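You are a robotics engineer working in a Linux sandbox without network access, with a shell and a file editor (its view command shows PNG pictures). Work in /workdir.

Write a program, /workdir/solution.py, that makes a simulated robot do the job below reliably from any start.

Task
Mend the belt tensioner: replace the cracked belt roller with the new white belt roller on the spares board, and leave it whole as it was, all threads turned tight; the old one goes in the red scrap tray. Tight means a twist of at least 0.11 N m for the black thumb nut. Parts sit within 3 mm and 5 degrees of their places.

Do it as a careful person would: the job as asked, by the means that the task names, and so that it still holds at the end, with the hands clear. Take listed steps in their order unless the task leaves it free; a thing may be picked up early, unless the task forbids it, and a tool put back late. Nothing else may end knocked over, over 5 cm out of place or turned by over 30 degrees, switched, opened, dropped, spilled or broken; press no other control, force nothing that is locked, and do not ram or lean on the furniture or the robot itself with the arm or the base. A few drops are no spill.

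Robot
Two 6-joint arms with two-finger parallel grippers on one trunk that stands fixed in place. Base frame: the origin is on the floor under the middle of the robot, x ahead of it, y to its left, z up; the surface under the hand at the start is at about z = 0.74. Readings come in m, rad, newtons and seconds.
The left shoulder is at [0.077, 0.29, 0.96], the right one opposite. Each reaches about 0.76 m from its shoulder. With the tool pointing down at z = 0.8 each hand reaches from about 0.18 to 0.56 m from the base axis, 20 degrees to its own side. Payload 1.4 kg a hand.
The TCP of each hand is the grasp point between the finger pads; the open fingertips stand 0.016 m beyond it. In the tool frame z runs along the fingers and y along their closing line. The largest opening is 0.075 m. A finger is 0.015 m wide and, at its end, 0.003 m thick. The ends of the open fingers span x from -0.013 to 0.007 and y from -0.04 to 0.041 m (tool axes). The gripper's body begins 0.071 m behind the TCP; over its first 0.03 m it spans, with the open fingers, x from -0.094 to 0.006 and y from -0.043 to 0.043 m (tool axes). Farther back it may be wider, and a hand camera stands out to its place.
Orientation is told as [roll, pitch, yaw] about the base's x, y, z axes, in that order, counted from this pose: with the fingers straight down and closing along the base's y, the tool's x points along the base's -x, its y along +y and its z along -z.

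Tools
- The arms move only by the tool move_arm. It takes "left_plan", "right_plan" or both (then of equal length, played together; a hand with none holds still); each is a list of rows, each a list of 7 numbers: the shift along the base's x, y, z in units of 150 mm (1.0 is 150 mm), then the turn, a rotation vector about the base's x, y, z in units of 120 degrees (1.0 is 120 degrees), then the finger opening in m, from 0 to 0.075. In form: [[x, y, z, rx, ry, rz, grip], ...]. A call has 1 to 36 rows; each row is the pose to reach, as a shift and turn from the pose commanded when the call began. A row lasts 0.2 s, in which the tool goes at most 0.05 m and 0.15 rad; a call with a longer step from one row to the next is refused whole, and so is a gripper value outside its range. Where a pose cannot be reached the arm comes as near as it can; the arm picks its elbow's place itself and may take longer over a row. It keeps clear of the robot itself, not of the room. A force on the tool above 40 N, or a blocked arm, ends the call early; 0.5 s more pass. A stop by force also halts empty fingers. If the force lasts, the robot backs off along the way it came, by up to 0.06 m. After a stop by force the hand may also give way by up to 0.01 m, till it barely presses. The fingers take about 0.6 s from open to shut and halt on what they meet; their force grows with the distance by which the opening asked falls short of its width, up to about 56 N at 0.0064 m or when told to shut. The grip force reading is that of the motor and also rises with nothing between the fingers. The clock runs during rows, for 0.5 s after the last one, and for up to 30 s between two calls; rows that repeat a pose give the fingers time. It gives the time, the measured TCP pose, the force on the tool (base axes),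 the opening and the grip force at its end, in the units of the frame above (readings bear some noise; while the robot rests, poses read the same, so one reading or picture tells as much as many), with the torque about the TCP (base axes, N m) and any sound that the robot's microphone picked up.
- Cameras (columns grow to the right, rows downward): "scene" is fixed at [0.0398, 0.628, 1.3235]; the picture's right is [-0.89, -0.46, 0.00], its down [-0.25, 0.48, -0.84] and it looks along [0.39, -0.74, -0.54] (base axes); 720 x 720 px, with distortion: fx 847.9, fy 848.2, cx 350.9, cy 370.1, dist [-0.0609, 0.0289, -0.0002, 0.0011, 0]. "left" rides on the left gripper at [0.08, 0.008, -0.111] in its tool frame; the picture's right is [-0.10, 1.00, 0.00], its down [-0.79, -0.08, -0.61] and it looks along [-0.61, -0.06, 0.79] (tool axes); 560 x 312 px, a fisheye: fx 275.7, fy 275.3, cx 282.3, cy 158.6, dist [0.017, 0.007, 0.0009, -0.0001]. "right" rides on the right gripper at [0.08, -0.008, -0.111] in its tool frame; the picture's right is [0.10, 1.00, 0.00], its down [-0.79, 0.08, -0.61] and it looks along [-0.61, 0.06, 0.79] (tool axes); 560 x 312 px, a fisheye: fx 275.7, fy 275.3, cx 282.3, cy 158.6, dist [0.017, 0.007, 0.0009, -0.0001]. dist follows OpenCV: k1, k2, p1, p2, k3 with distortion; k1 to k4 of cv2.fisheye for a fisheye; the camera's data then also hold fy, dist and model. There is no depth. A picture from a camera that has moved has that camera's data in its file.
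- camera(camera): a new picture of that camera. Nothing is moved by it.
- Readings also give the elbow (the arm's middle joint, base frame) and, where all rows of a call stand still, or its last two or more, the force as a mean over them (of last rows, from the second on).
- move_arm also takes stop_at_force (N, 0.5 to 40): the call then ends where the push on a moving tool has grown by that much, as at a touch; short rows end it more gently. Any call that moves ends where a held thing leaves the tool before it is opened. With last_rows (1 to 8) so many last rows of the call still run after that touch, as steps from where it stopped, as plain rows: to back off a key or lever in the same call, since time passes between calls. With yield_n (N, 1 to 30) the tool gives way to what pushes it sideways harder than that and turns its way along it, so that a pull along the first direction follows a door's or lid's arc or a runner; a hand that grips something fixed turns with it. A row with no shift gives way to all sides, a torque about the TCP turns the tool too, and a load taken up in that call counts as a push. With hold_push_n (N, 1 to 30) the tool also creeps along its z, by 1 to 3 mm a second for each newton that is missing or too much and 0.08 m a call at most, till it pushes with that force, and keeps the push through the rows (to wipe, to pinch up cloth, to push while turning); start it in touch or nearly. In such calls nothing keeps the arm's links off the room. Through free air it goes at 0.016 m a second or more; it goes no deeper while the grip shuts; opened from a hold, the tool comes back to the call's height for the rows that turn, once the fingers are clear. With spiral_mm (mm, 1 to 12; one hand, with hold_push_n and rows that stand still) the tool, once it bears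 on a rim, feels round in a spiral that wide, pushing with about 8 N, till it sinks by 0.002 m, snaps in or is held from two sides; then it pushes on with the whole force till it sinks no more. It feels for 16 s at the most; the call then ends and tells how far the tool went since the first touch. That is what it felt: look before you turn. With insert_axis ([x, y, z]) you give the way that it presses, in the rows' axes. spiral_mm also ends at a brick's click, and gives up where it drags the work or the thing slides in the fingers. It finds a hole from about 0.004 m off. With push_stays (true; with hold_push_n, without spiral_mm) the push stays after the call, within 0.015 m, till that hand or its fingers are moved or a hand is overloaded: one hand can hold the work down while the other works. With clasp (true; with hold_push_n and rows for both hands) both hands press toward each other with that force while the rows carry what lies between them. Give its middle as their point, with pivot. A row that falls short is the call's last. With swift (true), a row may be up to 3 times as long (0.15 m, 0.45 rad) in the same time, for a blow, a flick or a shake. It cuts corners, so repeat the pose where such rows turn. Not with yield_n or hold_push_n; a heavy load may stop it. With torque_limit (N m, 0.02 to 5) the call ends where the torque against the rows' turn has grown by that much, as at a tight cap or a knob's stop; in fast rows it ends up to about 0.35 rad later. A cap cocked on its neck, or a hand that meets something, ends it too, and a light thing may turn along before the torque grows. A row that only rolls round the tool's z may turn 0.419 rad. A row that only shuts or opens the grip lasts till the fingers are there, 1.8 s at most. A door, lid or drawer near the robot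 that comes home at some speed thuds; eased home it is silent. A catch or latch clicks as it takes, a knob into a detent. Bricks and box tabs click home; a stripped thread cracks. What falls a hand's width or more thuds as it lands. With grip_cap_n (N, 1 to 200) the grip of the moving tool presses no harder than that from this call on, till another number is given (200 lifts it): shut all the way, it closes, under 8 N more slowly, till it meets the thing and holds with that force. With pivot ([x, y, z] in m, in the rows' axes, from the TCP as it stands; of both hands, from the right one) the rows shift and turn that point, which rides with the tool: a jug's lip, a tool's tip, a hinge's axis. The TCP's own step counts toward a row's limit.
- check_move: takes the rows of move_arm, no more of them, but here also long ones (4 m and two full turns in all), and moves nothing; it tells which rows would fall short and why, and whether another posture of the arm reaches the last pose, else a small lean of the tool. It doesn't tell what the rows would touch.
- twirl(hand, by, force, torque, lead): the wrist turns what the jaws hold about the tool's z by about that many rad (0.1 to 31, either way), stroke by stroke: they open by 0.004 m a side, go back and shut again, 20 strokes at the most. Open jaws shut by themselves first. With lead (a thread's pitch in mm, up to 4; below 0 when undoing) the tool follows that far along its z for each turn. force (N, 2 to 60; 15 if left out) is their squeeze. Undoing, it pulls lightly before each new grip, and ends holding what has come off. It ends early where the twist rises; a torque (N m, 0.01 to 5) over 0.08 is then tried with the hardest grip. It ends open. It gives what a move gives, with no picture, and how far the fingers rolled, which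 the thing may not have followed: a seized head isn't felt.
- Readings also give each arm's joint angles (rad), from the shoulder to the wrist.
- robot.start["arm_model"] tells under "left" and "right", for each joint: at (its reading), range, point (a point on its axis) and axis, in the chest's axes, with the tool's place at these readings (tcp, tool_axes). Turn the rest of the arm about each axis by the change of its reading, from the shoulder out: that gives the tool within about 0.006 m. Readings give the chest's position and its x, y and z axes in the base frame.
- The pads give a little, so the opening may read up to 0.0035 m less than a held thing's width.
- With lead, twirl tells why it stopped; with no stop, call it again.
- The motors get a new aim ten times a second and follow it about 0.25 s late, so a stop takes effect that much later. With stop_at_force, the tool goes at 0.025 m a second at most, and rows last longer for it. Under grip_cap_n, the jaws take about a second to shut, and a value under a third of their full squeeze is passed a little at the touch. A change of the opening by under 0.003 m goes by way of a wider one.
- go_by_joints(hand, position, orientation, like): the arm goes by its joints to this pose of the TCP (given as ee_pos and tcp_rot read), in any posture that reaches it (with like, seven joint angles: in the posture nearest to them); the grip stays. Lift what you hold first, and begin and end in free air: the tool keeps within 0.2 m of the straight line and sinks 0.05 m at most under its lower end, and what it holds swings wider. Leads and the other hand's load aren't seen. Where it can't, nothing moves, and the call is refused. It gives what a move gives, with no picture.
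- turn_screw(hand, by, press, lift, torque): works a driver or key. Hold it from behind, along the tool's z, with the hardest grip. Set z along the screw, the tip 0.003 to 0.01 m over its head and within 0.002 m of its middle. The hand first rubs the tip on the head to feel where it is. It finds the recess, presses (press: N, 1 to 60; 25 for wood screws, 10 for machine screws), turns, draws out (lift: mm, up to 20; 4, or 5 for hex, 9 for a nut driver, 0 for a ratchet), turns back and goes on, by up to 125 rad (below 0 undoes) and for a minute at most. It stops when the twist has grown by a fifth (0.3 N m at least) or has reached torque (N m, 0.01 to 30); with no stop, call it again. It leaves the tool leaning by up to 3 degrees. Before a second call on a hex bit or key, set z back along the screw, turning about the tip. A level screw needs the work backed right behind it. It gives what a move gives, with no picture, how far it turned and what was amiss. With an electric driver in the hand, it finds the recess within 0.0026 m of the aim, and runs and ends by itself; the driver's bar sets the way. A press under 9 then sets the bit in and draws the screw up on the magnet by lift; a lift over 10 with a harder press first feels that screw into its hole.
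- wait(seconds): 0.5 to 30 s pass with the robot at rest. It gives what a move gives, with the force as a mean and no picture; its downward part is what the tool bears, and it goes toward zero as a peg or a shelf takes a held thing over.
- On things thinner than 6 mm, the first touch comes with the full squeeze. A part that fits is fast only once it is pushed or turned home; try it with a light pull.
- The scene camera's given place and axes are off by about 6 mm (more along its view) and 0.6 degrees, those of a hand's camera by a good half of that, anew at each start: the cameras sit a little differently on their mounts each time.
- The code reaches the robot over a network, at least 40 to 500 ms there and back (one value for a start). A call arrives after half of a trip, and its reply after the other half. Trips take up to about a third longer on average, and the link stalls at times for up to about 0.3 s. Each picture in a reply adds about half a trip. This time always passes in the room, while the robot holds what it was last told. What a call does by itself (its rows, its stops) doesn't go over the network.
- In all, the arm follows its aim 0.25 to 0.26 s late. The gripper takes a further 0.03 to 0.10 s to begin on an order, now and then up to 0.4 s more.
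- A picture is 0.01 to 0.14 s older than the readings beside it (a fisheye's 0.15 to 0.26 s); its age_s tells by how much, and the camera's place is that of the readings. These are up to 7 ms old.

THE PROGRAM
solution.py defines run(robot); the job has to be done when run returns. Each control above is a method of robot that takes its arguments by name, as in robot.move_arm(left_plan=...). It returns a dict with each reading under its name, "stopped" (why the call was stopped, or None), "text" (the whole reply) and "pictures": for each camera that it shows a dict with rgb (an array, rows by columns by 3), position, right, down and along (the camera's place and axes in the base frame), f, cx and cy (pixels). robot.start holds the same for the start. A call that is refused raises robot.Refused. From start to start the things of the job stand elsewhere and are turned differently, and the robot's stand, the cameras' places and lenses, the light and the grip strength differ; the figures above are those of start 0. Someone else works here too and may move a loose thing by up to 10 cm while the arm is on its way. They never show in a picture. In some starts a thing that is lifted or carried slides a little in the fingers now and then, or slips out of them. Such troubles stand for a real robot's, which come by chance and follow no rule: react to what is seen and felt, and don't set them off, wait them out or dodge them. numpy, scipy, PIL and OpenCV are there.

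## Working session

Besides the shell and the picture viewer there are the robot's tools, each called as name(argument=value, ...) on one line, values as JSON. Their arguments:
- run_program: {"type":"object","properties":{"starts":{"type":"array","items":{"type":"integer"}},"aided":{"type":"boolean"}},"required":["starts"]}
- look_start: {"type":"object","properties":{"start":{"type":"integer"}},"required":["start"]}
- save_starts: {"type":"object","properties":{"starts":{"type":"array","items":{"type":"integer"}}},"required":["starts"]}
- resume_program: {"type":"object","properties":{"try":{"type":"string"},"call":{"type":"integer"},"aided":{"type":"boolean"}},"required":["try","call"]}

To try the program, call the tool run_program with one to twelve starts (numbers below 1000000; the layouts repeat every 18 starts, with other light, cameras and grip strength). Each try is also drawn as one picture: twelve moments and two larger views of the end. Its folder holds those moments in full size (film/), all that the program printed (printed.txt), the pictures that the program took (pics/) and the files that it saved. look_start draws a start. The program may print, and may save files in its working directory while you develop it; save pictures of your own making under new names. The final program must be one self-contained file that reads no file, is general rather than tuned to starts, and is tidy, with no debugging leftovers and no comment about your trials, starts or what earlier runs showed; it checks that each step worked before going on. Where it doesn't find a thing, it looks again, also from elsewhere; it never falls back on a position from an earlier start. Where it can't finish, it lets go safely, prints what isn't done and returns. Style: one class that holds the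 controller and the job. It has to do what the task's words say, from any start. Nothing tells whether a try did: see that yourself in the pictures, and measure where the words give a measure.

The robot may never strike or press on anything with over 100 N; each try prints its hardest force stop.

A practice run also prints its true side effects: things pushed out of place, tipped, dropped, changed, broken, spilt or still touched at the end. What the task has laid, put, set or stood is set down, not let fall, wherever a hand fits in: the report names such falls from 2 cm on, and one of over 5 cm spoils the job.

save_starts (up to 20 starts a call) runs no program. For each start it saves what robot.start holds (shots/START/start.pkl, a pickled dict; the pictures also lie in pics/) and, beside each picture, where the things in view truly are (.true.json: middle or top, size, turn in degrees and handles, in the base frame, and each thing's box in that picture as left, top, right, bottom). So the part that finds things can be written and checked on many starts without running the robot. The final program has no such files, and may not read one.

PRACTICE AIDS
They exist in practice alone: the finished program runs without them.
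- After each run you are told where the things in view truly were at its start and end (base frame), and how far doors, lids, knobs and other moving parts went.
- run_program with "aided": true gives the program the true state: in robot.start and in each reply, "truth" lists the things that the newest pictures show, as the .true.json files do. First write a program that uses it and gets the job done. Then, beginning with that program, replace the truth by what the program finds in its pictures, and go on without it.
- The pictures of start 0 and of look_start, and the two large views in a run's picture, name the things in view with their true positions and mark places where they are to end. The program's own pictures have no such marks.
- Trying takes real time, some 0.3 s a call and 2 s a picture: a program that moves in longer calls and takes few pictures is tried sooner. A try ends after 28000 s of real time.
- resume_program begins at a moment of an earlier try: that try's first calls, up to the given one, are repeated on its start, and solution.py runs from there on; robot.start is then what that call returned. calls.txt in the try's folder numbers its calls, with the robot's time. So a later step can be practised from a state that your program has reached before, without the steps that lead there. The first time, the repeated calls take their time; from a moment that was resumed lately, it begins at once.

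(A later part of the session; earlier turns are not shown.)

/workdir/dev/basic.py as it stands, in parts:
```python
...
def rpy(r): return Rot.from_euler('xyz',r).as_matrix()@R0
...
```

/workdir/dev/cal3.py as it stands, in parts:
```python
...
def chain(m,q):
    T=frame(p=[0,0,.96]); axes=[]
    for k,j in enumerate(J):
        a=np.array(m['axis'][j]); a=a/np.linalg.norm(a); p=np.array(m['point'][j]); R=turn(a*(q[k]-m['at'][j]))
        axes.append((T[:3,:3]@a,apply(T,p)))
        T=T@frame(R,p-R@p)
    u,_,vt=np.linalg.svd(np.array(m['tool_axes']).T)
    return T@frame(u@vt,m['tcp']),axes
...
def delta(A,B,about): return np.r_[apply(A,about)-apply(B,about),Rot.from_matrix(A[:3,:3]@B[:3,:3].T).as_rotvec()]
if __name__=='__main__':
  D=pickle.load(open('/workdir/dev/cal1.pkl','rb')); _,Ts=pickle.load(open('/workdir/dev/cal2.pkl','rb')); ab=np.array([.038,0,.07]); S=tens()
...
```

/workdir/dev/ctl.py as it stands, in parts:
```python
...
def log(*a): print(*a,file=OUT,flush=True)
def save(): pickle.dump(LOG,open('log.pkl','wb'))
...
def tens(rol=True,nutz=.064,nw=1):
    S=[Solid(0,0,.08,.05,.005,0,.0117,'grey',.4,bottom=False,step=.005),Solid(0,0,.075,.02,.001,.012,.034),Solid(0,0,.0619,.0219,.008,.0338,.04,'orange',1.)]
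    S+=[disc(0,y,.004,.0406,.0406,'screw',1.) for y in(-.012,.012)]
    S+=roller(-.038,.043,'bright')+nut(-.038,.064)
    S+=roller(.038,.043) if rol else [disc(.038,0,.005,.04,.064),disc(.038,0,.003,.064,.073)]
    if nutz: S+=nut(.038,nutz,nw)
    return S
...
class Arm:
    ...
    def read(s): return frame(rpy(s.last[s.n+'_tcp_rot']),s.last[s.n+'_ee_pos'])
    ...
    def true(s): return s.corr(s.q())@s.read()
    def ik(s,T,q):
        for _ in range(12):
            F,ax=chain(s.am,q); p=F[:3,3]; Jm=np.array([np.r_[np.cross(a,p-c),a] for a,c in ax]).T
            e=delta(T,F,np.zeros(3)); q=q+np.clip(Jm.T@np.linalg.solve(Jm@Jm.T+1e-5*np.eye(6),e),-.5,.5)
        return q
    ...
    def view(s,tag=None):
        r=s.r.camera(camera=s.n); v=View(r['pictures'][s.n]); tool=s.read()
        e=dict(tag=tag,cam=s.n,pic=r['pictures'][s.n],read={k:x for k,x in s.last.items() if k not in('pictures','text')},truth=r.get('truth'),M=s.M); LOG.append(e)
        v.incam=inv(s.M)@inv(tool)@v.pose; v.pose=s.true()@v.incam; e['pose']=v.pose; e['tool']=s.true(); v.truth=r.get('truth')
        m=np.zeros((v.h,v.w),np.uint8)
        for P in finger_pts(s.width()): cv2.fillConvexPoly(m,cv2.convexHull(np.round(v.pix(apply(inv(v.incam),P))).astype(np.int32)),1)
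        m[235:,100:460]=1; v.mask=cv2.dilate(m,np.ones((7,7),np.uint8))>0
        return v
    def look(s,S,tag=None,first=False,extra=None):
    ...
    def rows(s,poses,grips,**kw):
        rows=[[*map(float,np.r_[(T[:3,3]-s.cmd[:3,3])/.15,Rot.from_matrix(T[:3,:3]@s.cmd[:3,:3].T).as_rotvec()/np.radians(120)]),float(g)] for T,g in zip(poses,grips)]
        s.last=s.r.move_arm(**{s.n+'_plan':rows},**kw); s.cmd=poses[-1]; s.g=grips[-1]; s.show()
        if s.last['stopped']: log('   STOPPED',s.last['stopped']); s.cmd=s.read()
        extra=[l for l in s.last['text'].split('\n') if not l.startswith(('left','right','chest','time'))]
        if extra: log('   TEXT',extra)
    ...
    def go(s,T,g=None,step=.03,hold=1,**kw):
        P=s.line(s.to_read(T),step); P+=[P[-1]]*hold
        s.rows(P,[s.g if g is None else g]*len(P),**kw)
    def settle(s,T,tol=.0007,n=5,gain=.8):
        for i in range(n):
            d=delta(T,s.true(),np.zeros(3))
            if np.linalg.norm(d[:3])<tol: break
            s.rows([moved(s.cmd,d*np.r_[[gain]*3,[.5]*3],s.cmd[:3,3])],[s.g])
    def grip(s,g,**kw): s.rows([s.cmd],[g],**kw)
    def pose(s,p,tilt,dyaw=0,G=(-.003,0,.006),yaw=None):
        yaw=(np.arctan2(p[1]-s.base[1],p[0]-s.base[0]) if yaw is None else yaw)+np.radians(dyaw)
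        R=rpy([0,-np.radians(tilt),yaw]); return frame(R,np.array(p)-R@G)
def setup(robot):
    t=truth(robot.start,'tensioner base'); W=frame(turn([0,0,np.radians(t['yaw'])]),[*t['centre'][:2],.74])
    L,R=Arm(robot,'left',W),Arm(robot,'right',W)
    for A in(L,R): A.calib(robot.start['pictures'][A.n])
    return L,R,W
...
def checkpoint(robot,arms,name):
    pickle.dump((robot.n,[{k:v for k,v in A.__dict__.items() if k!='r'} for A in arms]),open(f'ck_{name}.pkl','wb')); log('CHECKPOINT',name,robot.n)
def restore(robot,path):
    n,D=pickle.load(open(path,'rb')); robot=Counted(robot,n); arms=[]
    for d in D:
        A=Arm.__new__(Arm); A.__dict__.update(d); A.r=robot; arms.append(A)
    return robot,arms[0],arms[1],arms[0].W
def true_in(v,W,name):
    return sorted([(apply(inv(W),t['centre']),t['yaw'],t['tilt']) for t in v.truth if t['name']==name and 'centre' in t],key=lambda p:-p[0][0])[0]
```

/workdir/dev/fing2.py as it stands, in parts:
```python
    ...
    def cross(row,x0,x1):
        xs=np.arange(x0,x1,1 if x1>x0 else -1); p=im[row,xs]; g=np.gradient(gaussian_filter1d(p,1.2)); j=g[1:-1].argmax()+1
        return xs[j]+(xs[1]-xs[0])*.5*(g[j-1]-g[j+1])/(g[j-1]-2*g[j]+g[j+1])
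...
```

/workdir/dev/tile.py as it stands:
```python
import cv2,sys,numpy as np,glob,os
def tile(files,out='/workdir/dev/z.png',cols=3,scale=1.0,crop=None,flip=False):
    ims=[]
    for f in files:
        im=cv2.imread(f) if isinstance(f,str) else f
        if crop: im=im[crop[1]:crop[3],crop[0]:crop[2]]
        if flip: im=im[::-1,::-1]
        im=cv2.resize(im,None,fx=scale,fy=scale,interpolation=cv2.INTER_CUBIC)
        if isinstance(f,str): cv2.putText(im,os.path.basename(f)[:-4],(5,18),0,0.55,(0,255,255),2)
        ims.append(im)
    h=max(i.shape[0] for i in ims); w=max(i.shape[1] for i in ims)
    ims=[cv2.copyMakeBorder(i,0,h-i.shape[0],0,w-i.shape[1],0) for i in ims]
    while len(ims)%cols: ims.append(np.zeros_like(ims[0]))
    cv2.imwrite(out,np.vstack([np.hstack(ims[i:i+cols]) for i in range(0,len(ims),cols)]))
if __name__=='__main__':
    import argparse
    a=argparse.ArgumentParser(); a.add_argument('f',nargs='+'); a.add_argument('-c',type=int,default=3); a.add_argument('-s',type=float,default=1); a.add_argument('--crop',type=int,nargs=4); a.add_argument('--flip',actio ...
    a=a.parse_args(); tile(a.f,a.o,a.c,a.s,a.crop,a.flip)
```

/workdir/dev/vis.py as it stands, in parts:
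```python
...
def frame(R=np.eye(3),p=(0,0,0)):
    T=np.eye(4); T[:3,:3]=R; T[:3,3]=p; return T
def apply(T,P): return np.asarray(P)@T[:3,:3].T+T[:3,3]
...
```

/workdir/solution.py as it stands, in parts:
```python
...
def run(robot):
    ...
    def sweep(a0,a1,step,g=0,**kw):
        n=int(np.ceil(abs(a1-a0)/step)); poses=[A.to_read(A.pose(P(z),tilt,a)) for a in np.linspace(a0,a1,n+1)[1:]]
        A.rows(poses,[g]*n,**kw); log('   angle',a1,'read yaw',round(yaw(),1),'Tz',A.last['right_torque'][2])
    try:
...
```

```bash
cd /workdir; for s in 0 18 72; do echo == $s; grep -E "STATE|angle|STOP|^yaw" runs/010_start$s/log.txt | sed -e 's/array//g; s/   angle//; s/read yaw//' | tr '\n' ';' | cut -c1-3500; echo; done
```

```text
== 0
   STOPPED stopped in row 1 (right hand): the held thing left the tool; the commanded pose is now the measured one;STATE grip [(([38.1, -0.3, 72. ]), -85.0, 0), (([ 0.,  0., 36.]), -85.0, 0)];yaw 15.584452027558394; -18  16.0 Tz -0.21; -16  17.4 Tz -0.3; -14  19.5 Tz -0.3; -12  21.3 Tz -0.27; -10  23.4 Tz -0.27; -8  25.5 Tz -0.29; -6  27.6 Tz -0.23; -4  29.7 Tz -0.25; -2  31.9 Tz -0.25; 0  34.0 Tz -0.28;STATE loosened 20 [(([38.1, -0.3, 72. ]), -69.0, 0), (([ 0.,  0., 36.]), -85.0, 0)]; 50  84.6 Tz -0.12;STATE loosened 70 [(([38.1, -0.3, 72. ]), -20.0, 0), (([ 0.,  0., 36.]), -85.0, 0)]; 4  42.4 Tz 0.1; 2  39.5 Tz 0.14; 0  37.7 Tz 0.14; -2  35.7 Tz 0.19; -4  33.5 Tz 0.18;STATE 3 [(([38.1, -0.3, 72. ]), -70.0, 0), (([ 0.,  0., 36.]), -85.0, 0)]; -6  31.7 Tz 0.2; -8  29.5 Tz 0.25; -10  27.7 Tz 0.22; -12  25.8 Tz 0.24;STATE 7 [(([38.1, -0.3, 72. ]), -76.0, 0), (([ 0.,  0., 36.]), -85.0, 0)]; -14  23.8 Tz 0.26; -16  21.8 Tz 0.31; -18  20.0 Tz 0.29; -20  17.8 Tz 0.28;STATE 11 [(([38.1, -0.3, 72. ]), -84.0, 0), (([ 0.,  0., 36.]), -85.0, 0)]; -22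  16.0 Tz 0.4; -24  15.2 Tz 0.51; -26  12.6 Tz 0.37; -28  10.0 Tz 0.41;STATE 15 [(([38.1, -0.3, 72. ]), -85.0, 0), (([ 0.,  0., 36.]), -85.0, 0)]; -30  8.1 Tz 0.39; -32  6.2 Tz 0.42; -34  3.9 Tz 0.36; -36  1.8 Tz 0.43;STATE 19 [(([38.1, -0.3, 72. ]), -85.0, 0), (([ 0.,  0., 36.]), -85.0, 0)]; -38  -1.1 Tz 0.2; -40  -3.2 Tz 0.21; -42  -5.1 Tz 0.26; -44  -6.5 Tz 0.37;STATE 23 [(([38.1, -0.3, 72. ]), -85.0, 0), (([ 0.,  0., 36.]), -85.0, 0)]; -46  -7.9 Tz 0.42; -48  -9.8 Tz 0.49; -50  -11.5 Tz 0.5; -52  -13.8 Tz 0.42;STATE 27 [(([38.1, -0.3, 72. ]), -86.0, 0), (([ 0.,  0., 36.]), -85.0, 0)]; -54  -16.1 Tz 0.39; -56  -18.1 Tz 0.42;

== 18
STATE grip [(([38.1, -0.3, 72. ]), -85.0, 0), (([ 0.,  0., 36.]), -85.0, 0)];yaw 15.584452027558394; -18  15.9 Tz -0.19; -16  17.4 Tz -0.28; -14  19.3 Tz -0.31; -12  21.3 Tz -0.24; -10  23.5 Tz -0.29; -8  25.4 Tz -0.27; -6  27.7 Tz -0.25; -4  29.7 Tz -0.2; -2  31.7 Tz -0.2; 0  34.1 Tz -0.22;STATE loosened 20 [(([38.1, -0.3, 72. ]), -69.0, 0), (([ 0.,  0., 36.]), -85.0, 0)]; 50  84.6 Tz -0.15;STATE loosened 70 [(([38.1, -0.3, 72. ]), -19.0, 0), (([ 0.,  0., 36.]), -85.0, 0)]; 4  42.4 Tz 0.12; 2  39.4 Tz 0.18; 0  37.6 Tz 0.19; -2  35.3 Tz 0.22; -4  33.6 Tz 0.2;STATE 3 [(([38.1, -0.3, 72. ]), -70.0, 0), (([ 0.,  0., 36.]), -85.0, 0)]; -6  31.6 Tz 0.26; -8  29.7 Tz 0.27; -10  27.8 Tz 0.29; -12  25.9 Tz 0.29;STATE 7 [(([38.1, -0.3, 72. ]), -77.0, 0), (([ 0.,  0., 36.]), -85.0, 0)]; -14  23.7 Tz 0.29; -16  21.8 Tz 0.27; -18  19.7 Tz 0.3; -20  17.8 Tz 0.33;STATE 11 [(([38.1, -0.3, 72. ]), -85.0, 0), (([ 0.,  0., 36.]), -85.0, 0)]; -22  16.9 Tz 0.54; -24  16.0 Tz 0.67; -26  14.2 Tz 0.65; -28  11.8 Tz 0.7;STATE 15 [(([35.8, -4.1, 72. ]), -90.0, 0), (([-2.2, -1.8, 36. ]), -89.0, 0)]; -30  10.2 Tz 0.79; -32  9.0 Tz 0.88; -34  7.0 Tz 0.93; -36  3.5 Tz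 0.62;STATE 19 [(([33.6, -6. , 72. ]), -97.0, 0), (([-3.8,  2.3, 36. ]), -97.0, 0)]; -38  1.7 Tz 0.69; -40  0.9 Tz 0.98; -42  -0.7 Tz 1.02; -44  -3.1 Tz 0.85;STATE 23 [(([32.6, -5.9, 72. ]), -103.0, 0), (([-3.5,  5.3, 36. ]), -102.0, 0)]; -46  -5.1 Tz 0.91; -48  -7.2 Tz 0.92; -50  -9.9 Tz 0.83; -52  -13.5 Tz 0.46;STATE 27 [(([30.7, -4.7, 72. ]), -113.0, 0), (([-2.9, 13.3, 36. ]), -113.0, 0)]; -54  -15.2 Tz 0.59; -56  -16.3 Tz 0.76;

== 72
STATE grip [(([37.1, -0.2, 72. ]), -85.0, 0), (([ 0.,  0., 36.]), -85.0, 0)];yaw 15.699043586584558; -18  16.2 Tz -0.13; -16  17.8 Tz -0.19; -14  19.4 Tz -0.27; -12  21.3 Tz -0.28; -10  23.1 Tz -0.25; -8  25.2 Tz -0.27; -6  27.2 Tz -0.24; -4  29.6 Tz -0.25; -2  31.6 Tz -0.26; 0  33.6 Tz -0.23;STATE loosened 20 [(([38.1, -0.3, 72. ]), -73.0, 0), (([ 0.,  0., 36.]), -85.0, 0)]; 50  84.5 Tz -0.1;STATE loosened 70 [(([37.1, -0.2, 72. ]), -22.0, 0), (([ 0.,  0., 36.]), -85.0, 0)]; 4  42.4 Tz 0.15; 2  39.7 Tz 0.18; 0  37.6 Tz 0.18; -2  35.6 Tz 0.19; -4  33.8 Tz 0.25;STATE 3 [(([37.1, -0.2, 72. ]), -72.0, 0), (([ 0.,  0., 36.]), -85.0, 0)]; -6  31.8 Tz 0.19; -8  29.8 Tz 0.25; -10  27.9 Tz 0.25; -12  26.0 Tz 0.28;STATE 7 [(([37.1, -0.2, 72. ]), -79.0, 0), (([ 0.,  0., 36.]), -85.0, 0)]; -14  23.8 Tz 0.22; -16  21.9 Tz 0.29; -18  19.7 Tz 0.28; -20  17.8 Tz 0.33;STATE 11 [(([37.1, -0.2, 72. ]), -85.0, 0), (([ 0.,  0., 36.]), -85.0, 0)]; -22  15.7 Tz 0.31; -24  13.7 Tz 0.31; -26  11.2 Tz 0.28; -28  9.6 Tz 0.29;STATE 15 [(([37.1, -0.2, 72. ]), -85.0, 0), (([ 0.,  0., 36.]), -85.0, 0)]; -30  7.4 Tz 0.28; -32  5.4 Tz 0.25; -34  3.3 Tz 0.26; -36  0.8 Tz 0.25;STATE 19 [(([37.1, -0.2, 72. ]), -85.0, 0), (([ 0.,  0., 36.]), -85.0, 0)]; -38  -1.2 Tz 0.22; -40  -3.2 Tz 0.22; -42  -5.6 Tz 0.16; -44  -7.0 Tz 0.24;STATE 23 [(([37.1, -0.2, 72. ]), -85.0, 0), (([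 0.,  0., 36.]), -85.0, 0)]; -46  -9.0 Tz 0.25; -48  -10.7 Tz 0.34; -50  -13.1 Tz 0.34; -52  -14.7 Tz 0.34;STATE 27 [(([37.1, -0.2, 72. ]), -85.0, 0), (([ 0.,  0., 36.]), -85.0, 0)]; -54  -17.0 Tz 0.29; -56  -19.1 Tz 0.33;
```

```bash
cd /workdir; for s in 36 54; do echo == $s; grep -E "STATE|STOP|angle -50" runs/010_start$s/log.txt | sed -e 's/array//g; s/   angle//; s/read yaw//; s/the commanded pose is now the measured one//' | tr '\n' ';' | cut -c1-1800; echo; done; tail -12 runs/010_start90/log.txt | cut -c1-400
```

```text
== 36
STATE grip [(([38.1, -0.3, 72. ]), -85.0, 0), (([ 0.,  0., 36.]), -85.0, 0)];STATE loosened 20 [(([38.1, -0.3, 72. ]), -70.0, 0), (([ 0.,  0., 36.]), -85.0, 0)];STATE loosened 70 [(([38.1, -0.3, 72. ]), -20.0, 0), (([ 0.,  0., 36.]), -85.0, 0)];   STOPPED stopped in row 18 (right hand): the torque grew by the amount asked; ; -50  35.5 Tz -0.13;STATE ('lim', 0.08) [(([38.1, -0.3, 72. ]), -69.0, 0), (([ 0.,  0., 36.]), -85.0, 0)];STATE after [(([38.1, -0.3, 72. ]), -69.0, 0), (([ 0.,  0., 36.]), -85.0, 0)];STATE back 12 [(([38.1, -0.3, 72. ]), -58.0, 0), (([ 0.,  0., 36.]), -85.0, 0)];   STOPPED stopped in row 22 (right hand): the torque grew by the amount asked; ; -50  25.4 Tz -0.1;STATE ('lim', 0.15) [(([38.1, -0.3, 72. ]), -79.0, 0), (([ 0.,  0., 36.]), -85.0, 0)];STATE after [(([38.1, -0.3, 72. ]), -79.0, 0), (([ 0.,  0., 36.]), -85.0, 0)];STATE back 12 [(([38.1, -0.3, 72. ]), -69.0, 0), (([ 0.,  0., 36.]), -85.0, 0)];   STOPPED stopped in row 26 (right hand): the torque grew by the amount asked; ; -50  17.1 Tz -0.28;STATE ('lim', 0.25) [(([38.1, -0.3, 72. ]), -85.0, 0), (([ 0.,  0., 36.]), -85.0, 0)];STATE after [(([38.1, -0.3, 72. ]), -85.0, 0), (([ 0.,  0., 36.]), -85.0, 0)];STATE back 12 [(([38.1, -0.3, 72. ]), -75.0, 0), (([ 0.,  0.,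 36.]), -85.0, 0)];

== 54
STATE grip [(([38.1, -0.3, 72. ]), -85.0, 0), (([ 0.,  0., 36.]), -85.0, 0)];STATE loosened 20 [(([38.1, -0.3, 72. ]), -71.0, 0), (([ 0.,  0., 36.]), -85.0, 0)];STATE loosened 70 [(([38.1, -0.3, 72. ]), -21.0, 0), (([ 0.,  0., 36.]), -85.0, 0)];   STOPPED stopped in row 8 (right hand): the torque grew by the amount asked; ; -50  33.7 Tz -0.24;STATE ('lim', 0.08) [(([38.1, -0.3, 72. ]), -71.0, 0), (([ 0.,  0., 36.]), -85.0, 0)];STATE after [(([38.1, -0.3, 72. ]), -71.0, 0), (([ 0.,  0., 36.]), -85.0, 0)];STATE back 12 [(([38.1, -0.3, 72. ]), -59.0, 0), (([ 0.,  0., 36.]), -85.0, 0)];   STOPPED stopped in row 9 (right hand): the torque grew by the amount asked; ; -50  24.8 Tz -0.26;STATE ('lim', 0.15) [(([38.1, -0.3, 72. ]), -80.0, 0), (([ 0.,  0., 36.]), -85.0, 0)];STATE after [(([38.1, -0.3, 72. ]), -80.0, 0), (([ 0.,  0., 36.]), -85.0, 0)];STATE back 12 [(([38.1, -0.3, 72. ]), -68.0, 0), (([ 0.,  0., 36.]), -85.0, 0)];   STOPPED stopped in row 10 (right hand): the torque grew by the amount asked; ; -50  17.4 Tz -0.14;STATE ('lim', 0.25) [(([38.1, -0.3, 72. ]), -85.0, 0), (([ 0.,  0., 36.]), -85.0, 0)];STATE after [(([38.1, -0.3, 72. ]), -85.0, 0), (([ 0.,  0., 36.]), -85.0, 0)];STATE back 12 [(([38.1, -0.3, 72. ]), -75.0, 0), (([ 0.,  0., 36.]), -85.0, 0)];

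right_mean force: [1.4, 1.44, 1.62]
right_torque: [-0.06, -0.02, 0.05]
right_gripper_width: 0.0587
right_grasp_force: 0.1
right_joint angles: [0.565, 0.665, 0.0, 1.559, 0.815, 1.58, 0.627]
right_elbow: [0.2148, -0.202, 1.1687]
chest position: [0.0, 0.0001, 0.96]
chest axes: [[1.0, 0.0, 0.0], [0.0, 1.0, 0.0], [0.0, 0.0, 1.0]]
fingers rolled: 1.03
strokes: 2
stopped: the twist at the wrist rose to the torque asked for
STATE twirl [(array([38.1, -0.3, 72. ]), -79.0, 0), (array([ 0.,  0., 36.]), -85.0, 0)]
```

```bash
cd /workdir; grep -h TEXT runs/010*/log.txt | cut -c1-120 | sort | uniq -c; python3 - <<'EOF'
import pickle
for s in range(54):
    st=pickle.load(open(f'shots/{s}/start.pkl','rb'))
    import json
    T=sum([json.load(open(f'shots/{s}/pics/000_{c}.true.json'))['things'] for c in('scene','left','right')],[])
    b=[t['yaw'] for t in T if t['name']=='tensioner base'][0]
    n={(t['yaw']-b,t['centre'][2]) for t in T if t['name']=='black thumb nut' and 'centre' in t}
    if n!={(0,.812)}: print(s,n)
EOF
cat > solution.py <<'EOF'
import sys; sys.path.insert(0,'/workdir/dev')
from ctl import *
def run(robot):
    robot,L,R,W=restore(robot,'/workdir/runs/008_start0/ck_off.pkl'); A=R
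    P=lambda z,d=(0,0):apply(W,[.038+d[0],-.001+d[1],z]); tilt=10; h=65
    def st(tag,names=('cracked belt roller','tensioner base')):
        v=A.view(tag); log('STATE',tag,[ (np.round(t[0]*1e3,1),t[1],t[2]) for t in (true_in(v,W,n) for n in names)])
    try:
      A.go(A.pose(P(.125),tilt,h),step=.01); A.go(A.pose([.33,-.3,.87],tilt,0))
      A=L; S=tens(nutz=None); tilt=20; dy=35
      for i,(z,d) in enumerate([(.15,dy),(.11,dy-20),(.10,dy)]):
        A.go(A.pose(P(z),tilt,d),hold=2); A.look(S,(z,d),first=i==0)
      G=(0,0,.006); z0=.058
      T=A.pose(P(z0),tilt,dy,G); A.go(T,g=.055,step=.01); A.look(S); A.settle(T)
      A.grip(0.,grip_cap_n=25); st('grip')
      A.go(A.pose(P(z0+.015),tilt,dy,G),step=.005); st('up15')
      A.go(A.pose(P(z0+.045),tilt,dy,G),step=.005); st('up45')
      A.go(A.pose(P(z0+.065),tilt,dy,G),step=.005); st('up65')
      checkpoint(robot,(L,R),'lifted')
      for d in[(0,0),(.0015,0),(0,.0015),(-.003,0)]:
        T=A.pose(P(z0+.036,d),tilt,dy,G); A.go(T,step=.01); A.settle(T); st(('above',d))
        A.go(A.pose(P(z0+.024,d),tilt,dy,G),step=.003); st('stud')
        A.rows([A.cmd]*20,[0]*20,hold_push_n=3,insert_axis=[0,0,-1]); st('pressed'); A.cmd=A.read()
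        if d!=(0,0): A.rows([A.cmd]*3,[0]*3,hold_push_n=5,spiral_mm=3,insert_axis=[0,0,-1]); st('spiral'); A.cmd=A.read()
        A.go(A.pose(P(z0+.045),tilt,dy,G),step=.005)
    finally: save()
EOF
```

```text
      1    TEXT ['stopped in row 1 (right hand): the held thing left the tool; the commanded pose is now the measured one']
      1    TEXT ['stopped in row 10 (right hand): the torque grew by the amount asked; the commanded pose is now the measured on
      1    TEXT ['stopped in row 18 (right hand): the torque grew by the amount asked; the commanded pose is now the measured on
      1    TEXT ['stopped in row 22 (right hand): the torque grew by the amount asked; the commanded pose is now the measured on
      1    TEXT ['stopped in row 26 (right hand): the torque grew by the amount asked; the commanded pose is now the measured on
      1    TEXT ['stopped in row 8 (right hand): the torque grew by the amount asked; the commanded pose is now the measured one
      1    TEXT ['stopped in row 9 (right hand): the torque grew by the amount asked; the commanded pose is now the measured one
```

resume_program(try="runs/008_start0", call=98, aided=true)

```text
start 0: the program ran to its end; ended at 346 s after 73 calls; force stops 0; side effects: tensioner worn is still touched; tensioner nut b is still touched; picture: runs/011_start0/film.png
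truly, at the start (base frame, m): tensioner base middle [0.386, -0.038, 0.776], turned -85.0 degrees; white belt roller middle [0.382, 0.0, 0.793], turned -85.0 degrees; white belt roller middle [0.495, -0.037, 0.75], turned -144.0 degrees; black thumb nut middle [0.382, 0.0, 0.812], turned -85.0 degrees; black thumb nut middle [0.389, -0.076, 0.812], turned -85.0 degrees; cracked belt roller middle [0.389, -0.076, 0.793], turned -85.0 degrees; red scrap tray top [0.434, 0.172, 0.744], turned 75.0 degrees; spares board middle [0.424, -0.258, 0.747], turned -105.0 degrees; red scrap tray middle [0.434, 0.172, 0.755], turned -105.0 degrees; belt tensioner leaflet middle [0.705, -0.039, 0.873], turned -88.0 degrees
truly, at the end (base frame, m): tensioner base middle [0.385, -0.038, 0.776], turned -85.0 degrees; white belt roller middle [0.382, 0.0, 0.793], turned -85.0 degrees; white belt roller middle [0.495, -0.037, 0.75], turned -144.0 degrees; black thumb nut middle [0.382, 0.0, 0.812], turned -85.0 degrees; black thumb nut middle [0.334, -0.296, 0.864], turned 107.0 degrees; cracked belt roller middle [0.388, -0.077, 0.837], turned -111.0 degrees; red scrap tray top [0.434, 0.172, 0.744], turned 75.0 degrees; spares board middle [0.424, -0.258, 0.747], turned -105.0 degrees; red scrap tray middle [0.434, 0.172, 0.755], turned -105.0 degrees; belt tensioner leaflet middle [0.705, -0.039, 0.873], turned -88.0 degrees
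```

```bash
cd /workdir; sed -e 's/array//g' runs/011_start0/log.txt | cut -c1-200
```

```text
   right t 230.8 rel [ 42.8  -1.1 126.8] lag [-0.2 -0.9 -3.6  0.   0.  -0.6] F [0.7, 0.4, -3.2] [-0.01, -0.05, -0.07] w 0.025 21.2
   right t 234.6 rel [255.1 -84.7 135. ] lag [-2.2  0.5 -0.6  0.2  0.5  0.8] F [5.4, 0.1, 0.3] [0.05, 0.07, 0.1] w 0.025 22.9
   left t 238.8 rel [ 39.2  -6.2 156.4] lag [-0.4 -2.8  1.8 -0.6  0.1 -0.7] F [-6.8, 8.5, -1.0] [-0.05, 0.01, -0.07] w 0.075 0.0
left look (0.15, 35) innov [ -6.2 -11.8   5.5  -3.2   0.2  -3. ] good 0.98 150
   left t 240.8 rel [ 32.7  -4.9 111.5] lag [-0.2  2.2 -3.2  0.6  0.4  0.6] F [7.0, -8.8, -0.6] [0.08, 0.0, 0.06] w 0.075 0.1
left look (0.11, 15) innov [ 1.1 -1.2  2.2 -1.  -0.5 -0.6] good 1.00 160
   left t 242.6 rel [ 37.5  -5.2 106.3] lag [ 0.5 -1.   1.7 -0.4 -0.1 -0.7] F [-6.2, 8.8, -0.8] [-0.11, 0.01, -0.07] w 0.075 0.2
left look (0.1, 35) innov [-3.3 -0.7 -1.4  0.3 -0.3 -0.2] good 0.96 168
   left t 244.6 rel [36.  -5.1 62.9] lag [-2.3  1.2 -0.8  0.2  0.6 -0.6] F [3.2, -2.3, -0.2] [0.04, 0.07, -0.05] w 0.0551 0.0
left look None innov [-1.1 -1.6 -0.9  0.1 -0.5 -0.1] good 0.99 155
   left t 245.6 rel [38.3 -1.5 65.8] lag [-0.5 -0.2  1.4 -0.4  0.4 -0.5] F [-5.0, 7.9, 1.3] [-0.05, 0.04, -0.09] w 0.0551 0.0
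   left t 246.4 rel [37.4 -2.4 64.4] lag [-0.3 -0.   1.8 -0.4  0.7 -0.4] F [0.7, -1.5, 1.9] [-0.02, 0.1, -0.06] w 0.0551 0.0
   left t 247.1 rel [37.3 -3.  64.1] lag [-0.5 -0.1  2.  -0.1  0.3 -0.5] F [-0.5, 3.1, 2.1] [0.02, 0.08, -0.07] w 0.0551 0.1
   left t 248.9 rel [36.2 -1.8 63.7] lag [ 0.6  1.1  1.4  0.5  0.  -0.2] F [1.9, -1.7, 5.7] [0.04, 0.05, -0.04] w 0.0347 21.0
STATE grip [(([38. , -1.3, 53. ]), -111.0, 0), (([-0.1, -1. , 36. ]), -85.0, 0)]
   left t 250.8 rel [36.9 -1.8 75.1] lag [ 1.1  0.5 -3.5  0.5 -0.6  0. ] F [2.5, -3.6, -2.9] [-0.01, -0.08, 0.0] w 0.0347 21.3
STATE up15 [(([38. , -1.3, 63. ]), -111.0, 0), (([-0.1, -1. , 36. ]), -85.0, 0)]
   left t 252.8 rel [ 37.2  -0.9 105.8] lag [ 2.   0.2 -2.9  0.4 -0.6  0. ] F [1.8, -0.6, -3.9] [-0.01, -0.12, 0.02] w 0.0347 21.0
STATE up45 [(([38. , -1.3, 93. ]), -111.0, 0), (([-0.1, -1. , 36. ]), -85.0, 0)]
   left t 254.6 rel [ 36.5  -0.9 124. ] lag [ 2.1  0.8 -4.6  0.3 -0.5  0. ] F [0.1, -0.5, -3.6] [0.0, -0.14, 0.01] w 0.0347 21.3
STATE up65 [(([ 38.9,  -2.4, 111. ]), -111.0, 0), (([-0.1, -1. , 36. ]), -85.0, 0)]
CHECKPOINT lifted 119
   left t 256.1 rel [ 35.5  -2.9 101.9] lag [-0.2  1.9  2.1  0.5  0.  -0. ] F [-0.4, -0.2, 2.4] [0.12, 0.03, -0.01] w 0.0347 21.1
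   left t 257.0 rel [36.1 -2.7 99.7] lag [ 0.   2.7  1.8  0.6 -0.  -0. ] F [-2.0, 3.3, 2.0] [0.1, 0.0, 0.0] w 0.0347 21.2
   left t 257.8 rel [37.1 -2.4 99. ] lag [ 0.5  2.7  1.1  0.7 -0.  -0. ] F [-6.0, 8.8, -0.2] [0.12, -0.03, 0.02] w 0.0347 21.4
   left t 258.6 rel [37.7 -3.  98.7] lag [ 0.4  2.4  0.3  0.8  0.  -0.1] F [1.3, -2.3, 2.9] [0.12, 0.04, 0.0] w 0.0347 21.0
   left t 259.4 rel [37.3 -2.8 98.7] lag [ 0.5  2.5 -0.4  0.9  0.  -0.1] F [4.2, -4.8, 0.2] [0.1, -0.05, -0.01] w 0.0347 20.9
   left t 260.2 rel [36.2 -4.2 96.8] lag [-0.9  3.4 -3.   1.1  0.2 -0.1] F [8.3, -8.6, -1.3] [0.14, 0.0, -0.04] w 0.0347 20.9
STATE ('above', (0, 0)) [(([38.7, -5.4, 85. ]), -111.0, 1), (([-0.1, -1. , 36. ]), -85.0, 0)]
   left t 262.1 rel [37.  -2.7 90.8] lag [ 0.1  0.5  3.   0.2 -0.2  0.1] F [-0.2, 0.4, 4.3] [0.07, 0.05, -0.01] w 0.0347 21.1
STATE stud [(([39.8, -3.5, 80. ]), -111.0, 0), (([-0.1, -1. , 36. ]), -85.0, 0)]
   left t 266.8 rel [36.7 -2.7 84.3] lag [ 0.2  0.6 -3.4  0.2 -0.1  0.1] F [-0.2, -0.4, 6.0] [0.15, 0.05, 0.01] w 0.0347 21.6
STATE pressed [(([39.8, -3.5, 74. ]), -111.0, 0), (([-0.1, -1. , 36. ]), -85.0, 0)]
   left t 268.7 rel [ 38.1  -1.9 101. ] lag [ 1.2 -0.9 -7.6  0.3 -0.1  0.2] F [1.0, -0.3, -4.3] [-0.03, -0.12, -0.01] w 0.0347 21.5
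   left t 269.7 rel [36.8 -2.6 96.6] lag [ 0.3  2.  -3.1  0.4 -0.   0.3] F [0.3, -0.7, 1.8] [0.1, 0.01, 0.04] w 0.0347 20.9
   left t 270.5 rel [40.6 -2.2 99.2] lag [ 1.  -0.  -2.8 -0.  -0.2  0.1] F [-6.1, 8.8, -1.0] [0.04, -0.01, 0.01] w 0.0347 21.5
   left t 271.3 rel [39.4 -2.4 98.5] lag [ 1.4 -0.2 -3.8 -0.  -0.2  0.1] F [2.8, -3.6, 0.2] [0.06, -0.05, 0.01] w 0.0347 21.1
   left t 272.0 rel [37.5 -4.2 96.8] lag [-0.1  1.  -6.5  0.3  0.1  0.2] F [6.2, -8.7, 0.5] [0.07, 0.01, 0.04] w 0.0347 20.8
   left t 272.8 rel [ 40.3  -1.5 100.2] lag [ 1.7 -0.5 -5.3 -0.2 -0.3  0.2] F [-1.7, 2.2, -2.6] [-0.01, -0.08, 0.04] w 0.0347 20.7
   left t 273.6 rel [38.4 -3.  98.4] lag [ 1.4  0.2 -6.7 -0.  -0.1  0.2] F [6.8, -8.3, -1.5] [0.04, -0.05, 0.05] w 0.0347 20.9
STATE ('above', (0.0015, 0)) [(([39.8, -4.5, 86. ]), -111.0, 1), (([-0.1, -1. , 36. ]), -85.0, 0)]
   left t 275.7 rel [37.5 -2.8 86.8] lag [ 0.   1.3 -0.9  0.1  0.1  0.1] F [-0.2, 0.6, 3.5] [0.06, 0.03, 0.06] w 0.0347 20.9
STATE stud [(([39.8, -3.5, 76. ]), -111.0, 0), (([-0.1, -1. , 36. ]), -85.0, 0)]
   left t 280.4 rel [37.7 -3.1 84.1] lag [-0.2  1.  -3.5  0.1  0.1  0. ] F [0.0, -0.6, 5.7] [0.13, 0.07, 0.06] w 0.0347 21.5
STATE pressed [(([39.9, -2.5, 74. ]), -111.0, 0), (([-0.1, -1. , 36. ]), -85.0, 0)]
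   left t 297.3 rel [37.5 -2.3 83. ] lag [ 0.9  0.2 -1.   0.  -0.6 -0.1] F [-6.4, 7.9, 9.4] [0.11, -0.08, 0.08] w 0.0347 20.9
   TEXT ['the left tool went since the first touch: [0.0003, -0.0002, -0.0001]']
STATE spiral [(([39.9, -2.5, 74. ]), -111.0, 0), (([-0.1, -1. , 36. ]), -85.0, 0)]
   left t 299.4 rel [37.2 -4.6 97.5] lag [ -1.5  -0.3 -11.1   0.1   0.1  -0.1] F [1.2, -0.7, -3.7] [0.0, -0.07, -0.06] w 0.0347 21.3
   left t 300.4 rel [37.2 -3.5 94.9] lag [-2.  -0.1 -4.7  0.   0.2 -0.1] F [-1.1, 0.1, 2.6] [0.1, -0.03, 0.0] w 0.0347 21.1
   left t 301.2 rel [39.2 -0.3 97.7] lag [-0.3 -1.8 -5.6 -0.4 -0.   0. ] F [-6.6, 7.4, -0.9] [0.03, -0.09, 0.0] w 0.0347 20.9
   left t 302.0 rel [37.1 -1.8 96.5] lag [-0.8 -1.3 -8.4 -0.2  0.1  0. ] F [4.5, -6.9, -0.9] [0.0, -0.04, 0.04] w 0.0347 21.1
   left t 302.8 rel [37.4 -1.4 97.8] lag [-0.7 -1.3 -9.6 -0.3  0.2  0.1] F [-0.9, 2.4, -3.3] [-0.02, -0.12, -0.02] w 0.0347 21.1
   left t 303.5 rel [37.4 -1.8 99.7] lag [-1.2 -1.4 -9.2 -0.4  0.2 -0. ] F [4.3, -5.2, -1.6] [0.05, -0.08, 0.03] w 0.0347 21.4
STATE ('above', (0, 0.0015)) [(([39.8, -3.5, 87. ]), -111.0, 1), (([-0.1, -1. , 36. ]), -85.0, 0)]
   left t 306.1 rel [36.1 -3.6 84.1] lag [-2.2  0.9 -3.5  0.1  0.1 -0.1] F [-1.7, 1.2, 5.2] [0.14, 0.03, 0.0] w 0.0347 20.7
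STATE stud [(([38.9, -3.4, 74. ]), -111.0, 0), (([-0.1, -1. , 36. ]), -85.0, 0)]
   left t 310.9 rel [36.6 -3.7 83.9] lag [-2.2  0.4 -3.7  0.1 -0.  -0.1] F [-0.5, -0.1, 6.9] [0.15, 0.03, 0.02] w 0.0347 20.6
STATE pressed [(([38.9, -3.4, 74. ]), -111.0, 0), (([-0.1, -1. , 36. ]), -85.0, 0)]
   left t 324.2 rel [35.7 -3.6 74.4] lag [ 0.2  0.5 -9.3 -0.  -1.3  0.8] F [0.0, 1.5, 1.3] [-0.05, 0.04, -0.02] w 0.0351 21.1
   STOPPED stopped in row 3 (left hand): it sank and bears again, or is held from two sides; the commanded pose is now the measured one
   TEXT ['the left tool went since the first touch: [0.0007, 0.001, -0.0101]', 'stopped in row 3 (left hand): it sank and bears again, or is held from two sides; the commanded pose is now the measured
STATE spiral [(([38. , -1.3, 64. ]), -110.0, 6), (([-0.1, -1. , 36. ]), -85.0, 0)]
   left t 326.5 rel [ 38.4  -2.5 103.4] lag [ 0.5 -1.1 -5.3  0.1  0.2  0.6] F [-1.0, 1.2, -3.9] [-0.05, -0.05, 0.1] w 0.0351 21.2
   left t 327.5 rel [32.2 -6.3 94.8] lag [-3.5  1.9 -5.1  0.8  0.7  0.3] F [6.0, -8.5, -0.5] [0.07, 0.0, 0.06] w 0.0351 21.4
   left t 328.2 rel [ 38.3   0.3 101.5] lag [ 0.7 -2.  -2.  -0.1 -0.   0.5] F [-4.2, 3.7, -1.1] [0.0, -0.03, 0.07] w 0.0351 21.0
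   left t 329.0 rel [33.1 -3.5 96.8] lag [-0.5 -0.3 -5.3  0.5  0.5  0.4] F [7.0, -9.2, -0.9] [0.1, -0.02, 0.01] w 0.0351 21.5
   left t 329.8 rel [33.7 -3.4 98.9] lag [-1.   0.2 -5.4  0.5  0.5  0.2] F [5.8, -9.1, -1.0] [0.08, 0.02, 0.06] w 0.0351 20.8
   left t 330.6 rel [33.9 -3.1 99.8] lag [-1.1  0.5 -5.1  0.5  0.6  0.2] F [5.7, -7.4, -2.2] [0.06, -0.01, 0.09] w 0.0351 21.2
STATE ('above', (-0.003, 0)) [(([36.7, -5.2, 87. ]), -111.0, 4), (([-0.1, -1. , 36. ]), -85.0, 0)]
   left t 332.7 rel [32.5 -6.  91.3] lag [-3.3  1.6  3.6  0.4  0.3 -0.2] F [-0.6, 1.1, 9.6] [0.13, -0.03, 0.02] w 0.0351 21.8
STATE stud [(([35.6, -6.1, 82. ]), -111.0, 8), (([-0.1, -1. , 36. ]), -85.0, 0)]
   left t 337.4 rel [34.4 -3.  76.2] lag [  0.1  -0.4 -11.3   0.   -0.2   0. ] F [-1.0, 1.7, 4.0] [0.13, 0.0, 0.02] w 0.0351 21.2
STATE pressed [(([37.9, -2.3, 67. ]), -110.0, 8), (([-0.1, -1. , 36. ]), -85.0, 0)]
   left t 343.2 rel [35.1 -1.8 68.7] lag [ 1.5 -0.9 -7.3 -0.4 -0.4 -0. ] F [0.5, -0.1, 1.2] [0.0, 0.04, -0.03] w 0.035 21.2
   STOPPED stopped in row 3 (left hand): it sank and bears again, or is held from two sides; the commanded pose is now the measured one
   TEXT ['the left tool went since the first touch: [0.0016, -0.0003, -0.008]', 'stopped in row 3 (left hand): it sank and bears again, or is held from two sides; the commanded pose is now the measure
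STATE spiral [(([38. , -1.3, 59. ]), -110.0, 3), (([-0.1, -1. , 36. ]), -85.0, 0)]
   left t 345.7 rel [ 37.8  -1.7 107.5] lag [ 1.3 -0.4 -1.1  0.  -0.3  0. ] F [-4.4, 5.8, -0.9] [0.0, -0.07, -0.01] w 0.035 21.3
```

```bash
cd /workdir; cat > solution.py <<'EOF'
import sys; sys.path.insert(0,'/workdir/dev')
from ctl import *
K=int(os.getcwd().split('start')[-1])
def run(robot):
    L,R,W=setup(robot); A,B=(R,L) if K in(0,4) else (L,R)
    B.go(frame(rpy([0,0,0]),[.28,.38 if B is L else -.38,1.0]))
    P=lambda z:apply(W,[.038,0,z]); S=tens(); d=np.linalg.norm(P(0)[:2]-A.base); tilt=10 if d<.45 else 25
    D=[]; rng=np.random.default_rng(K)
    def rec(tag): D.append(dict(tag=tag,cmd=A.cmd.copy(),read=A.read(),q=A.q(),F=A.last[A.n+'_contact_force'],T=A.last[A.n+'_torque']))
    try:
      A.go(A.pose(P(.14),tilt,0),hold=2); A.look(S,first=True)
      A.go(A.pose(P(.115),tilt,0),hold=2); A.look(S); rec('start')
      q0=A.ik(A.cmd,A.q())
      for j in range(6):
        st=[.002,.002,.003,.004,.004,.004][j]
        for k in [1,2,3,4,5,6,5,4,3,2,1,0,-1,-2,-3,-4,-5,-6,-4,-2,0]:
            A.rows([chain(A.am,q0+np.eye(6)[j]*k*st)[0]],[.075]); rec(('stair',j))
      for k in range(36):
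        q=q0+rng.normal(size=6)*[.008,.008,.012,.015,.015,.02]
        A.rows([chain(A.am,q)[0]]*(1+k%2*2),[.075]*(1+k%2*2)); rec(('rand',k%2)); A.view(len(D)-1)
        if k%6==0: A.rows([A.cmd]*5,[.075]*5); rec(('rest',0))
    finally: save(); pickle.dump((D,A.am,W),open('D.pkl','wb'))
EOF
```

```text
(no output)
```

run_program(starts=[0,4,8], aided=true)

```text
start 0: the program ran to its end; ended at 155 s after 209 calls; force stops 0; side effects: none; picture: runs/012_start0/film.png
truly, at the start (base frame, m): tensioner base middle [0.386, -0.038, 0.776], turned -85.0 degrees; white belt roller middle [0.382, 0.0, 0.793], turned -85.0 degrees; white belt roller middle [0.495, -0.037, 0.75], turned -144.0 degrees; black thumb nut middle [0.382, 0.0, 0.812], turned -85.0 degrees; black thumb nut middle [0.389, -0.076, 0.812], turned -85.0 degrees; cracked belt roller middle [0.389, -0.076, 0.793], turned -85.0 degrees; red scrap tray top [0.434, 0.172, 0.744], turned 75.0 degrees; spares board middle [0.424, -0.258, 0.747], turned -105.0 degrees; red scrap tray middle [0.434, 0.172, 0.755], turned -105.0 degrees; belt tensioner leaflet middle [0.705, -0.039, 0.873], turned -88.0 degrees
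truly, at the end (base frame, m): tensioner base middle [0.386, -0.038, 0.776], turned -85.0 degrees; white belt roller middle [0.382, 0.0, 0.793], turned -85.0 degrees; white belt roller middle [0.495, -0.037, 0.75], turned -144.0 degrees; black thumb nut middle [0.382, 0.0, 0.812], turned -85.0 degrees; black thumb nut middle [0.389, -0.076, 0.812], turned -85.0 degrees; cracked belt roller middle [0.389, -0.076, 0.793], turned -85.0 degrees; red scrap tray top [0.434, 0.172, 0.744], turned 75.0 degrees; spares board middle [0.424, -0.258, 0.747], turned -105.0 degrees; red scrap tray middle [0.434, 0.172, 0.755], turned -105.0 degrees; belt tensioner leaflet middle [0.705, -0.039, 0.873], turned -88.0 degrees; orange t-shirt middle [0.603, 0.492, 0.788], its own corners (two of the hem, then the upper outer ends) [[0.697, 0.501, 0.748], [0.593, 0.473, 0.746], [0.684, 0.621, 0.756], [0.672, 0.433, 0.745]], the middle of its top edge [0.493, 0.525, 0.748], 12% lying open

start 4: the program ran to its end; ended at 203 s after 209 calls; force stops 0; side effects: none; picture: runs/012_start4/film.png
truly, at the start (base frame, m): tensioner base middle [0.519, 0.056, 0.776], turned -104.0 degrees; white belt roller middle [0.529, 0.093, 0.793], turned -104.0 degrees; white belt roller middle [0.44, -0.206, 0.75], turned 158.0 degrees; black thumb nut middle [0.529, 0.093, 0.812], turned -104.0 degrees; black thumb nut middle [0.51, 0.019, 0.812], turned -104.0 degrees; cracked belt roller middle [0.51, 0.019, 0.793], turned -104.0 degrees; red scrap tray top [0.454, 0.263, 0.744], turned 66.0 degrees; spares board middle [0.458, -0.111, 0.747], turned -88.0 degrees; red scrap tray middle [0.454, 0.263, 0.755], turned -114.0 degrees
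truly, at the end (base frame, m): tensioner base middle [0.519, 0.056, 0.776], turned -104.0 degrees; white belt roller middle [0.529, 0.093, 0.793], turned -104.0 degrees; white belt roller middle [0.44, -0.206, 0.75], turned 158.0 degrees; black thumb nut middle [0.529, 0.093, 0.812], turned -104.0 degrees; black thumb nut middle [0.51, 0.019, 0.812], turned -104.0 degrees; cracked belt roller middle [0.51, 0.019, 0.793], turned -104.0 degrees; red scrap tray top [0.454, 0.263, 0.744], turned 66.0 degrees; spares board middle [0.458, -0.111, 0.747], turned -88.0 degrees; belt tensioner leaflet middle [0.728, 0.087, 0.873], turned -85.0 degrees; red scrap tray middle [0.454, 0.263, 0.755], turned -114.0 degrees

start 8: the program ran to its end; ended at 168 s after 209 calls; force stops 0; side effects: none; picture: runs/012_start8/film.png
truly, at the start (base frame, m): tensioner base middle [0.27, 0.06, 0.776], turned -82.0 degrees; white belt roller middle [0.265, 0.097, 0.793], turned -82.0 degrees; white belt roller middle [0.343, -0.147, 0.759], turned 167.0 degrees; black thumb nut middle [0.265, 0.097, 0.812], turned -82.0 degrees; black thumb nut middle [0.275, 0.022, 0.812], turned -82.0 degrees; cracked belt roller middle [0.275, 0.022, 0.793], turned -82.0 degrees; red scrap tray top [0.402, 0.257, 0.744], turned 119.0 degrees; red scrap tray middle [0.402, 0.257, 0.755], turned -61.0 degrees; spares board middle [0.393, -0.154, 0.747], turned -108.0 degrees; belt tensioner leaflet middle [0.614, 0.06, 0.873], turned -94.0 degrees
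truly, at the end (base frame, m): tensioner base middle [0.27, 0.06, 0.776], turned -82.0 degrees; white belt roller middle [0.265, 0.097, 0.793], turned -82.0 degrees; white belt roller middle [0.343, -0.147, 0.759], turned 167.0 degrees; black thumb nut middle [0.265, 0.097, 0.812], turned -82.0 degrees; black thumb nut middle [0.275, 0.022, 0.812], turned -82.0 degrees; cracked belt roller middle [0.275, 0.022, 0.793], turned -82.0 degrees; red scrap tray top [0.402, 0.257, 0.744], turned 119.0 degrees; spares board middle [0.393, -0.154, 0.747], turned -108.0 degrees; red scrap tray middle [0.402, 0.257, 0.755], turned -61.0 degrees; belt tensioner leaflet middle [0.614, 0.06, 0.873], turned -94.0 degrees
```

```bash
cd /workdir; cat > dev/fr1.py <<'EOF'
import sys; sys.path.insert(0,'/workdir/dev')
from cal3 import *
import matplotlib; matplotlib.use('Agg'); import matplotlib.pyplot as plt
def ik(am,T,q):
    for _ in range(12):
        F,ax=chain(am,q); p=F[:3,3]; Jm=np.array([np.r_[np.cross(a,p-c),a] for a,c in ax]).T
        q=q+np.linalg.solve(Jm,delta(T,F,np.zeros(3)))
    return q
if __name__=='__main__':
  fig,ax=plt.subplots(6,6,figsize=(18,14))
  for i,s in enumerate((0,4,8)):
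    D,am,W=pickle.load(open(f'/workdir/runs/012_start{s}/D.pkl','rb'))
    C=np.array([ik(am,d['cmd'],d['q']) for d in D]); Q=np.array([ik(am,d['read'],d['q']) for d in D]); Qr=np.array([d['q'] for d in D])
    print(s,Qr[0],(Q-Qr).mean(0).round(4),(Q-Qr).std(0).round(4))
    for j in range(6):
        k=[n for n,d in enumerate(D) if d['tag']==('stair',j)]
        ax[2*i,j].plot((C[k,j]-C[0,j])*1e3,(Q[k,j]-C[0,j])*1e3,'.-'); ax[2*i,j].grid()
        for h,c in((0,'b'),(1,'r')):
            k=np.array([n for n,d in enumerate(D) if d['tag']==('rand',h)])
            ax[2*i+1,j].plot((C[k,j]-Q[k-1,j])*1e3,(C[k,j]-Q[k,j])*1e3,c+'.')
        k=np.array([n for n,d in enumerate(D) if d['tag']==('rest',0)]); ax[2*i+1,j].plot((C[k,j]-Q[k-1,j])*1e3,(C[k,j]-Q[k,j])*1e3,'g+'); ax[2*i+1,j].grid()
  plt.tight_layout(); plt.savefig('/workdir/dev/z.png',dpi=80)
EOF
python3 dev/fr1.py
```

```text
Traceback (most recent call last):
  File "/workdir/dev/fr1.py", line 3, in <module>
    import matplotlib; matplotlib.use('Agg'); import matplotlib.pyplot as plt
    ^^^^^^^^^^^^^^^^^
ModuleNotFoundError: No module named 'matplotlib'
```

```bash
cd /workdir; cat > dev/plot.py <<'EOF'
import numpy as np,cv2
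def panel(series,title='',w=290,h=210):
    im=np.full((h,w,3),255,np.uint8); X=np.concatenate([np.asarray(s[0],float) for s in series]); Y=np.concatenate([np.asarray(s[1],float) for s in series])
    x0,x1,y0,y1=X.min(),X.max()+1e-9,Y.min(),Y.max()+1e-9
    f=lambda x,y:(int(30+(x-x0)/(x1-x0)*(w-40)),int(h-18-(y-y0)/(y1-y0)*(h-36)))
    cv2.line(im,f(x0,0),f(x1,0),(200,200,200)); cv2.line(im,f(0,y0),f(0,y1),(200,200,200))
    for x,y,c,line in series:
        p=[f(a,b) for a,b in zip(x,y)]
        for q in p: cv2.circle(im,q,2,c,-1)
        if line: cv2.polylines(im,[np.array(p)],False,c)
    for t,p in((f'{y1:.1f}',(0,22)),(f'{y0:.1f}',(0,h-18)),(f'{x0:.1f}',(25,h-3)),(f'{x1:.1f}',(w-40,h-3)),(title,(60,11))): cv2.putText(im,t,p,0,.38,(0,0,0),1,cv2.LINE_AA)
    return im
EOF
cat > dev/fr1.py <<'EOF'
import sys; sys.path.insert(0,'/workdir/dev')
from cal3 import *
from plot import panel
from tile import tile
def ik(am,T,q):
    for _ in range(12):
        F,ax=chain(am,q); p=F[:3,3]; Jm=np.array([np.r_[np.cross(a,p-c),a] for a,c in ax]).T
        q=q+np.linalg.solve(Jm,delta(T,F,np.zeros(3)))
    return q
if __name__=='__main__':
  ims=[]
  for i,s in enumerate((0,4,8)):
    D,am,W=pickle.load(open(f'/workdir/runs/012_start{s}/D.pkl','rb'))
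    C=np.array([ik(am,d['cmd'],d['q']) for d in D]); Q=np.array([ik(am,d['read'],d['q']) for d in D]); Qr=np.array([d['q'] for d in D])
    print(s,Qr[0],(Q-Qr).mean(0).round(4),(Q-Qr).std(0).round(4)); a=[];b=[]
    for j in range(6):
        k=[n for n,d in enumerate(D) if d['tag']==('stair',j)]
        a.append(panel([((C[k,j]-C[0,j])*1e3,(Q[k,j]-C[0,j])*1e3,(0,0,0),1)],f'{s} j{j} q vs cmd')); S=[]
        for t,c in((('rand',0),(255,0,0)),(('rand',1),(0,0,255)),(('rest',0),(0,180,0))):
            k=np.array([n for n,d in enumerate(D) if d['tag']==t]); S.append(((C[k,j]-Q[k-1,j])*1e3,(C[k,j]-Q[k,j])*1e3,c,0))
        b.append(panel(S,'lag after vs before'))
    ims+=a+b
  tile(ims,cols=6)
EOF
python3 dev/fr1.py
```

```text
0 [0.63  0.515 1.641 0.744 1.576 0.016] [-0.0001 -0.0002  0.0002 -0.     -0.0002  0.0001] [0.0006 0.0009 0.0012 0.0012 0.0009 0.0008]
4 [0.625 0.932 0.956 0.815 1.585 0.016] [ 0.      0.0002 -0.0003  0.0001 -0.      0.0001] [0.0007 0.0011 0.0021 0.0018 0.0009 0.0008]
8 [ 0.948  0.365  1.841  0.719  1.59  -0.003] [-0.0002 -0.0002  0.0001 -0.0004 -0.     -0.0003] [0.0007 0.0009 0.001  0.0011 0.0009 0.0009]
```

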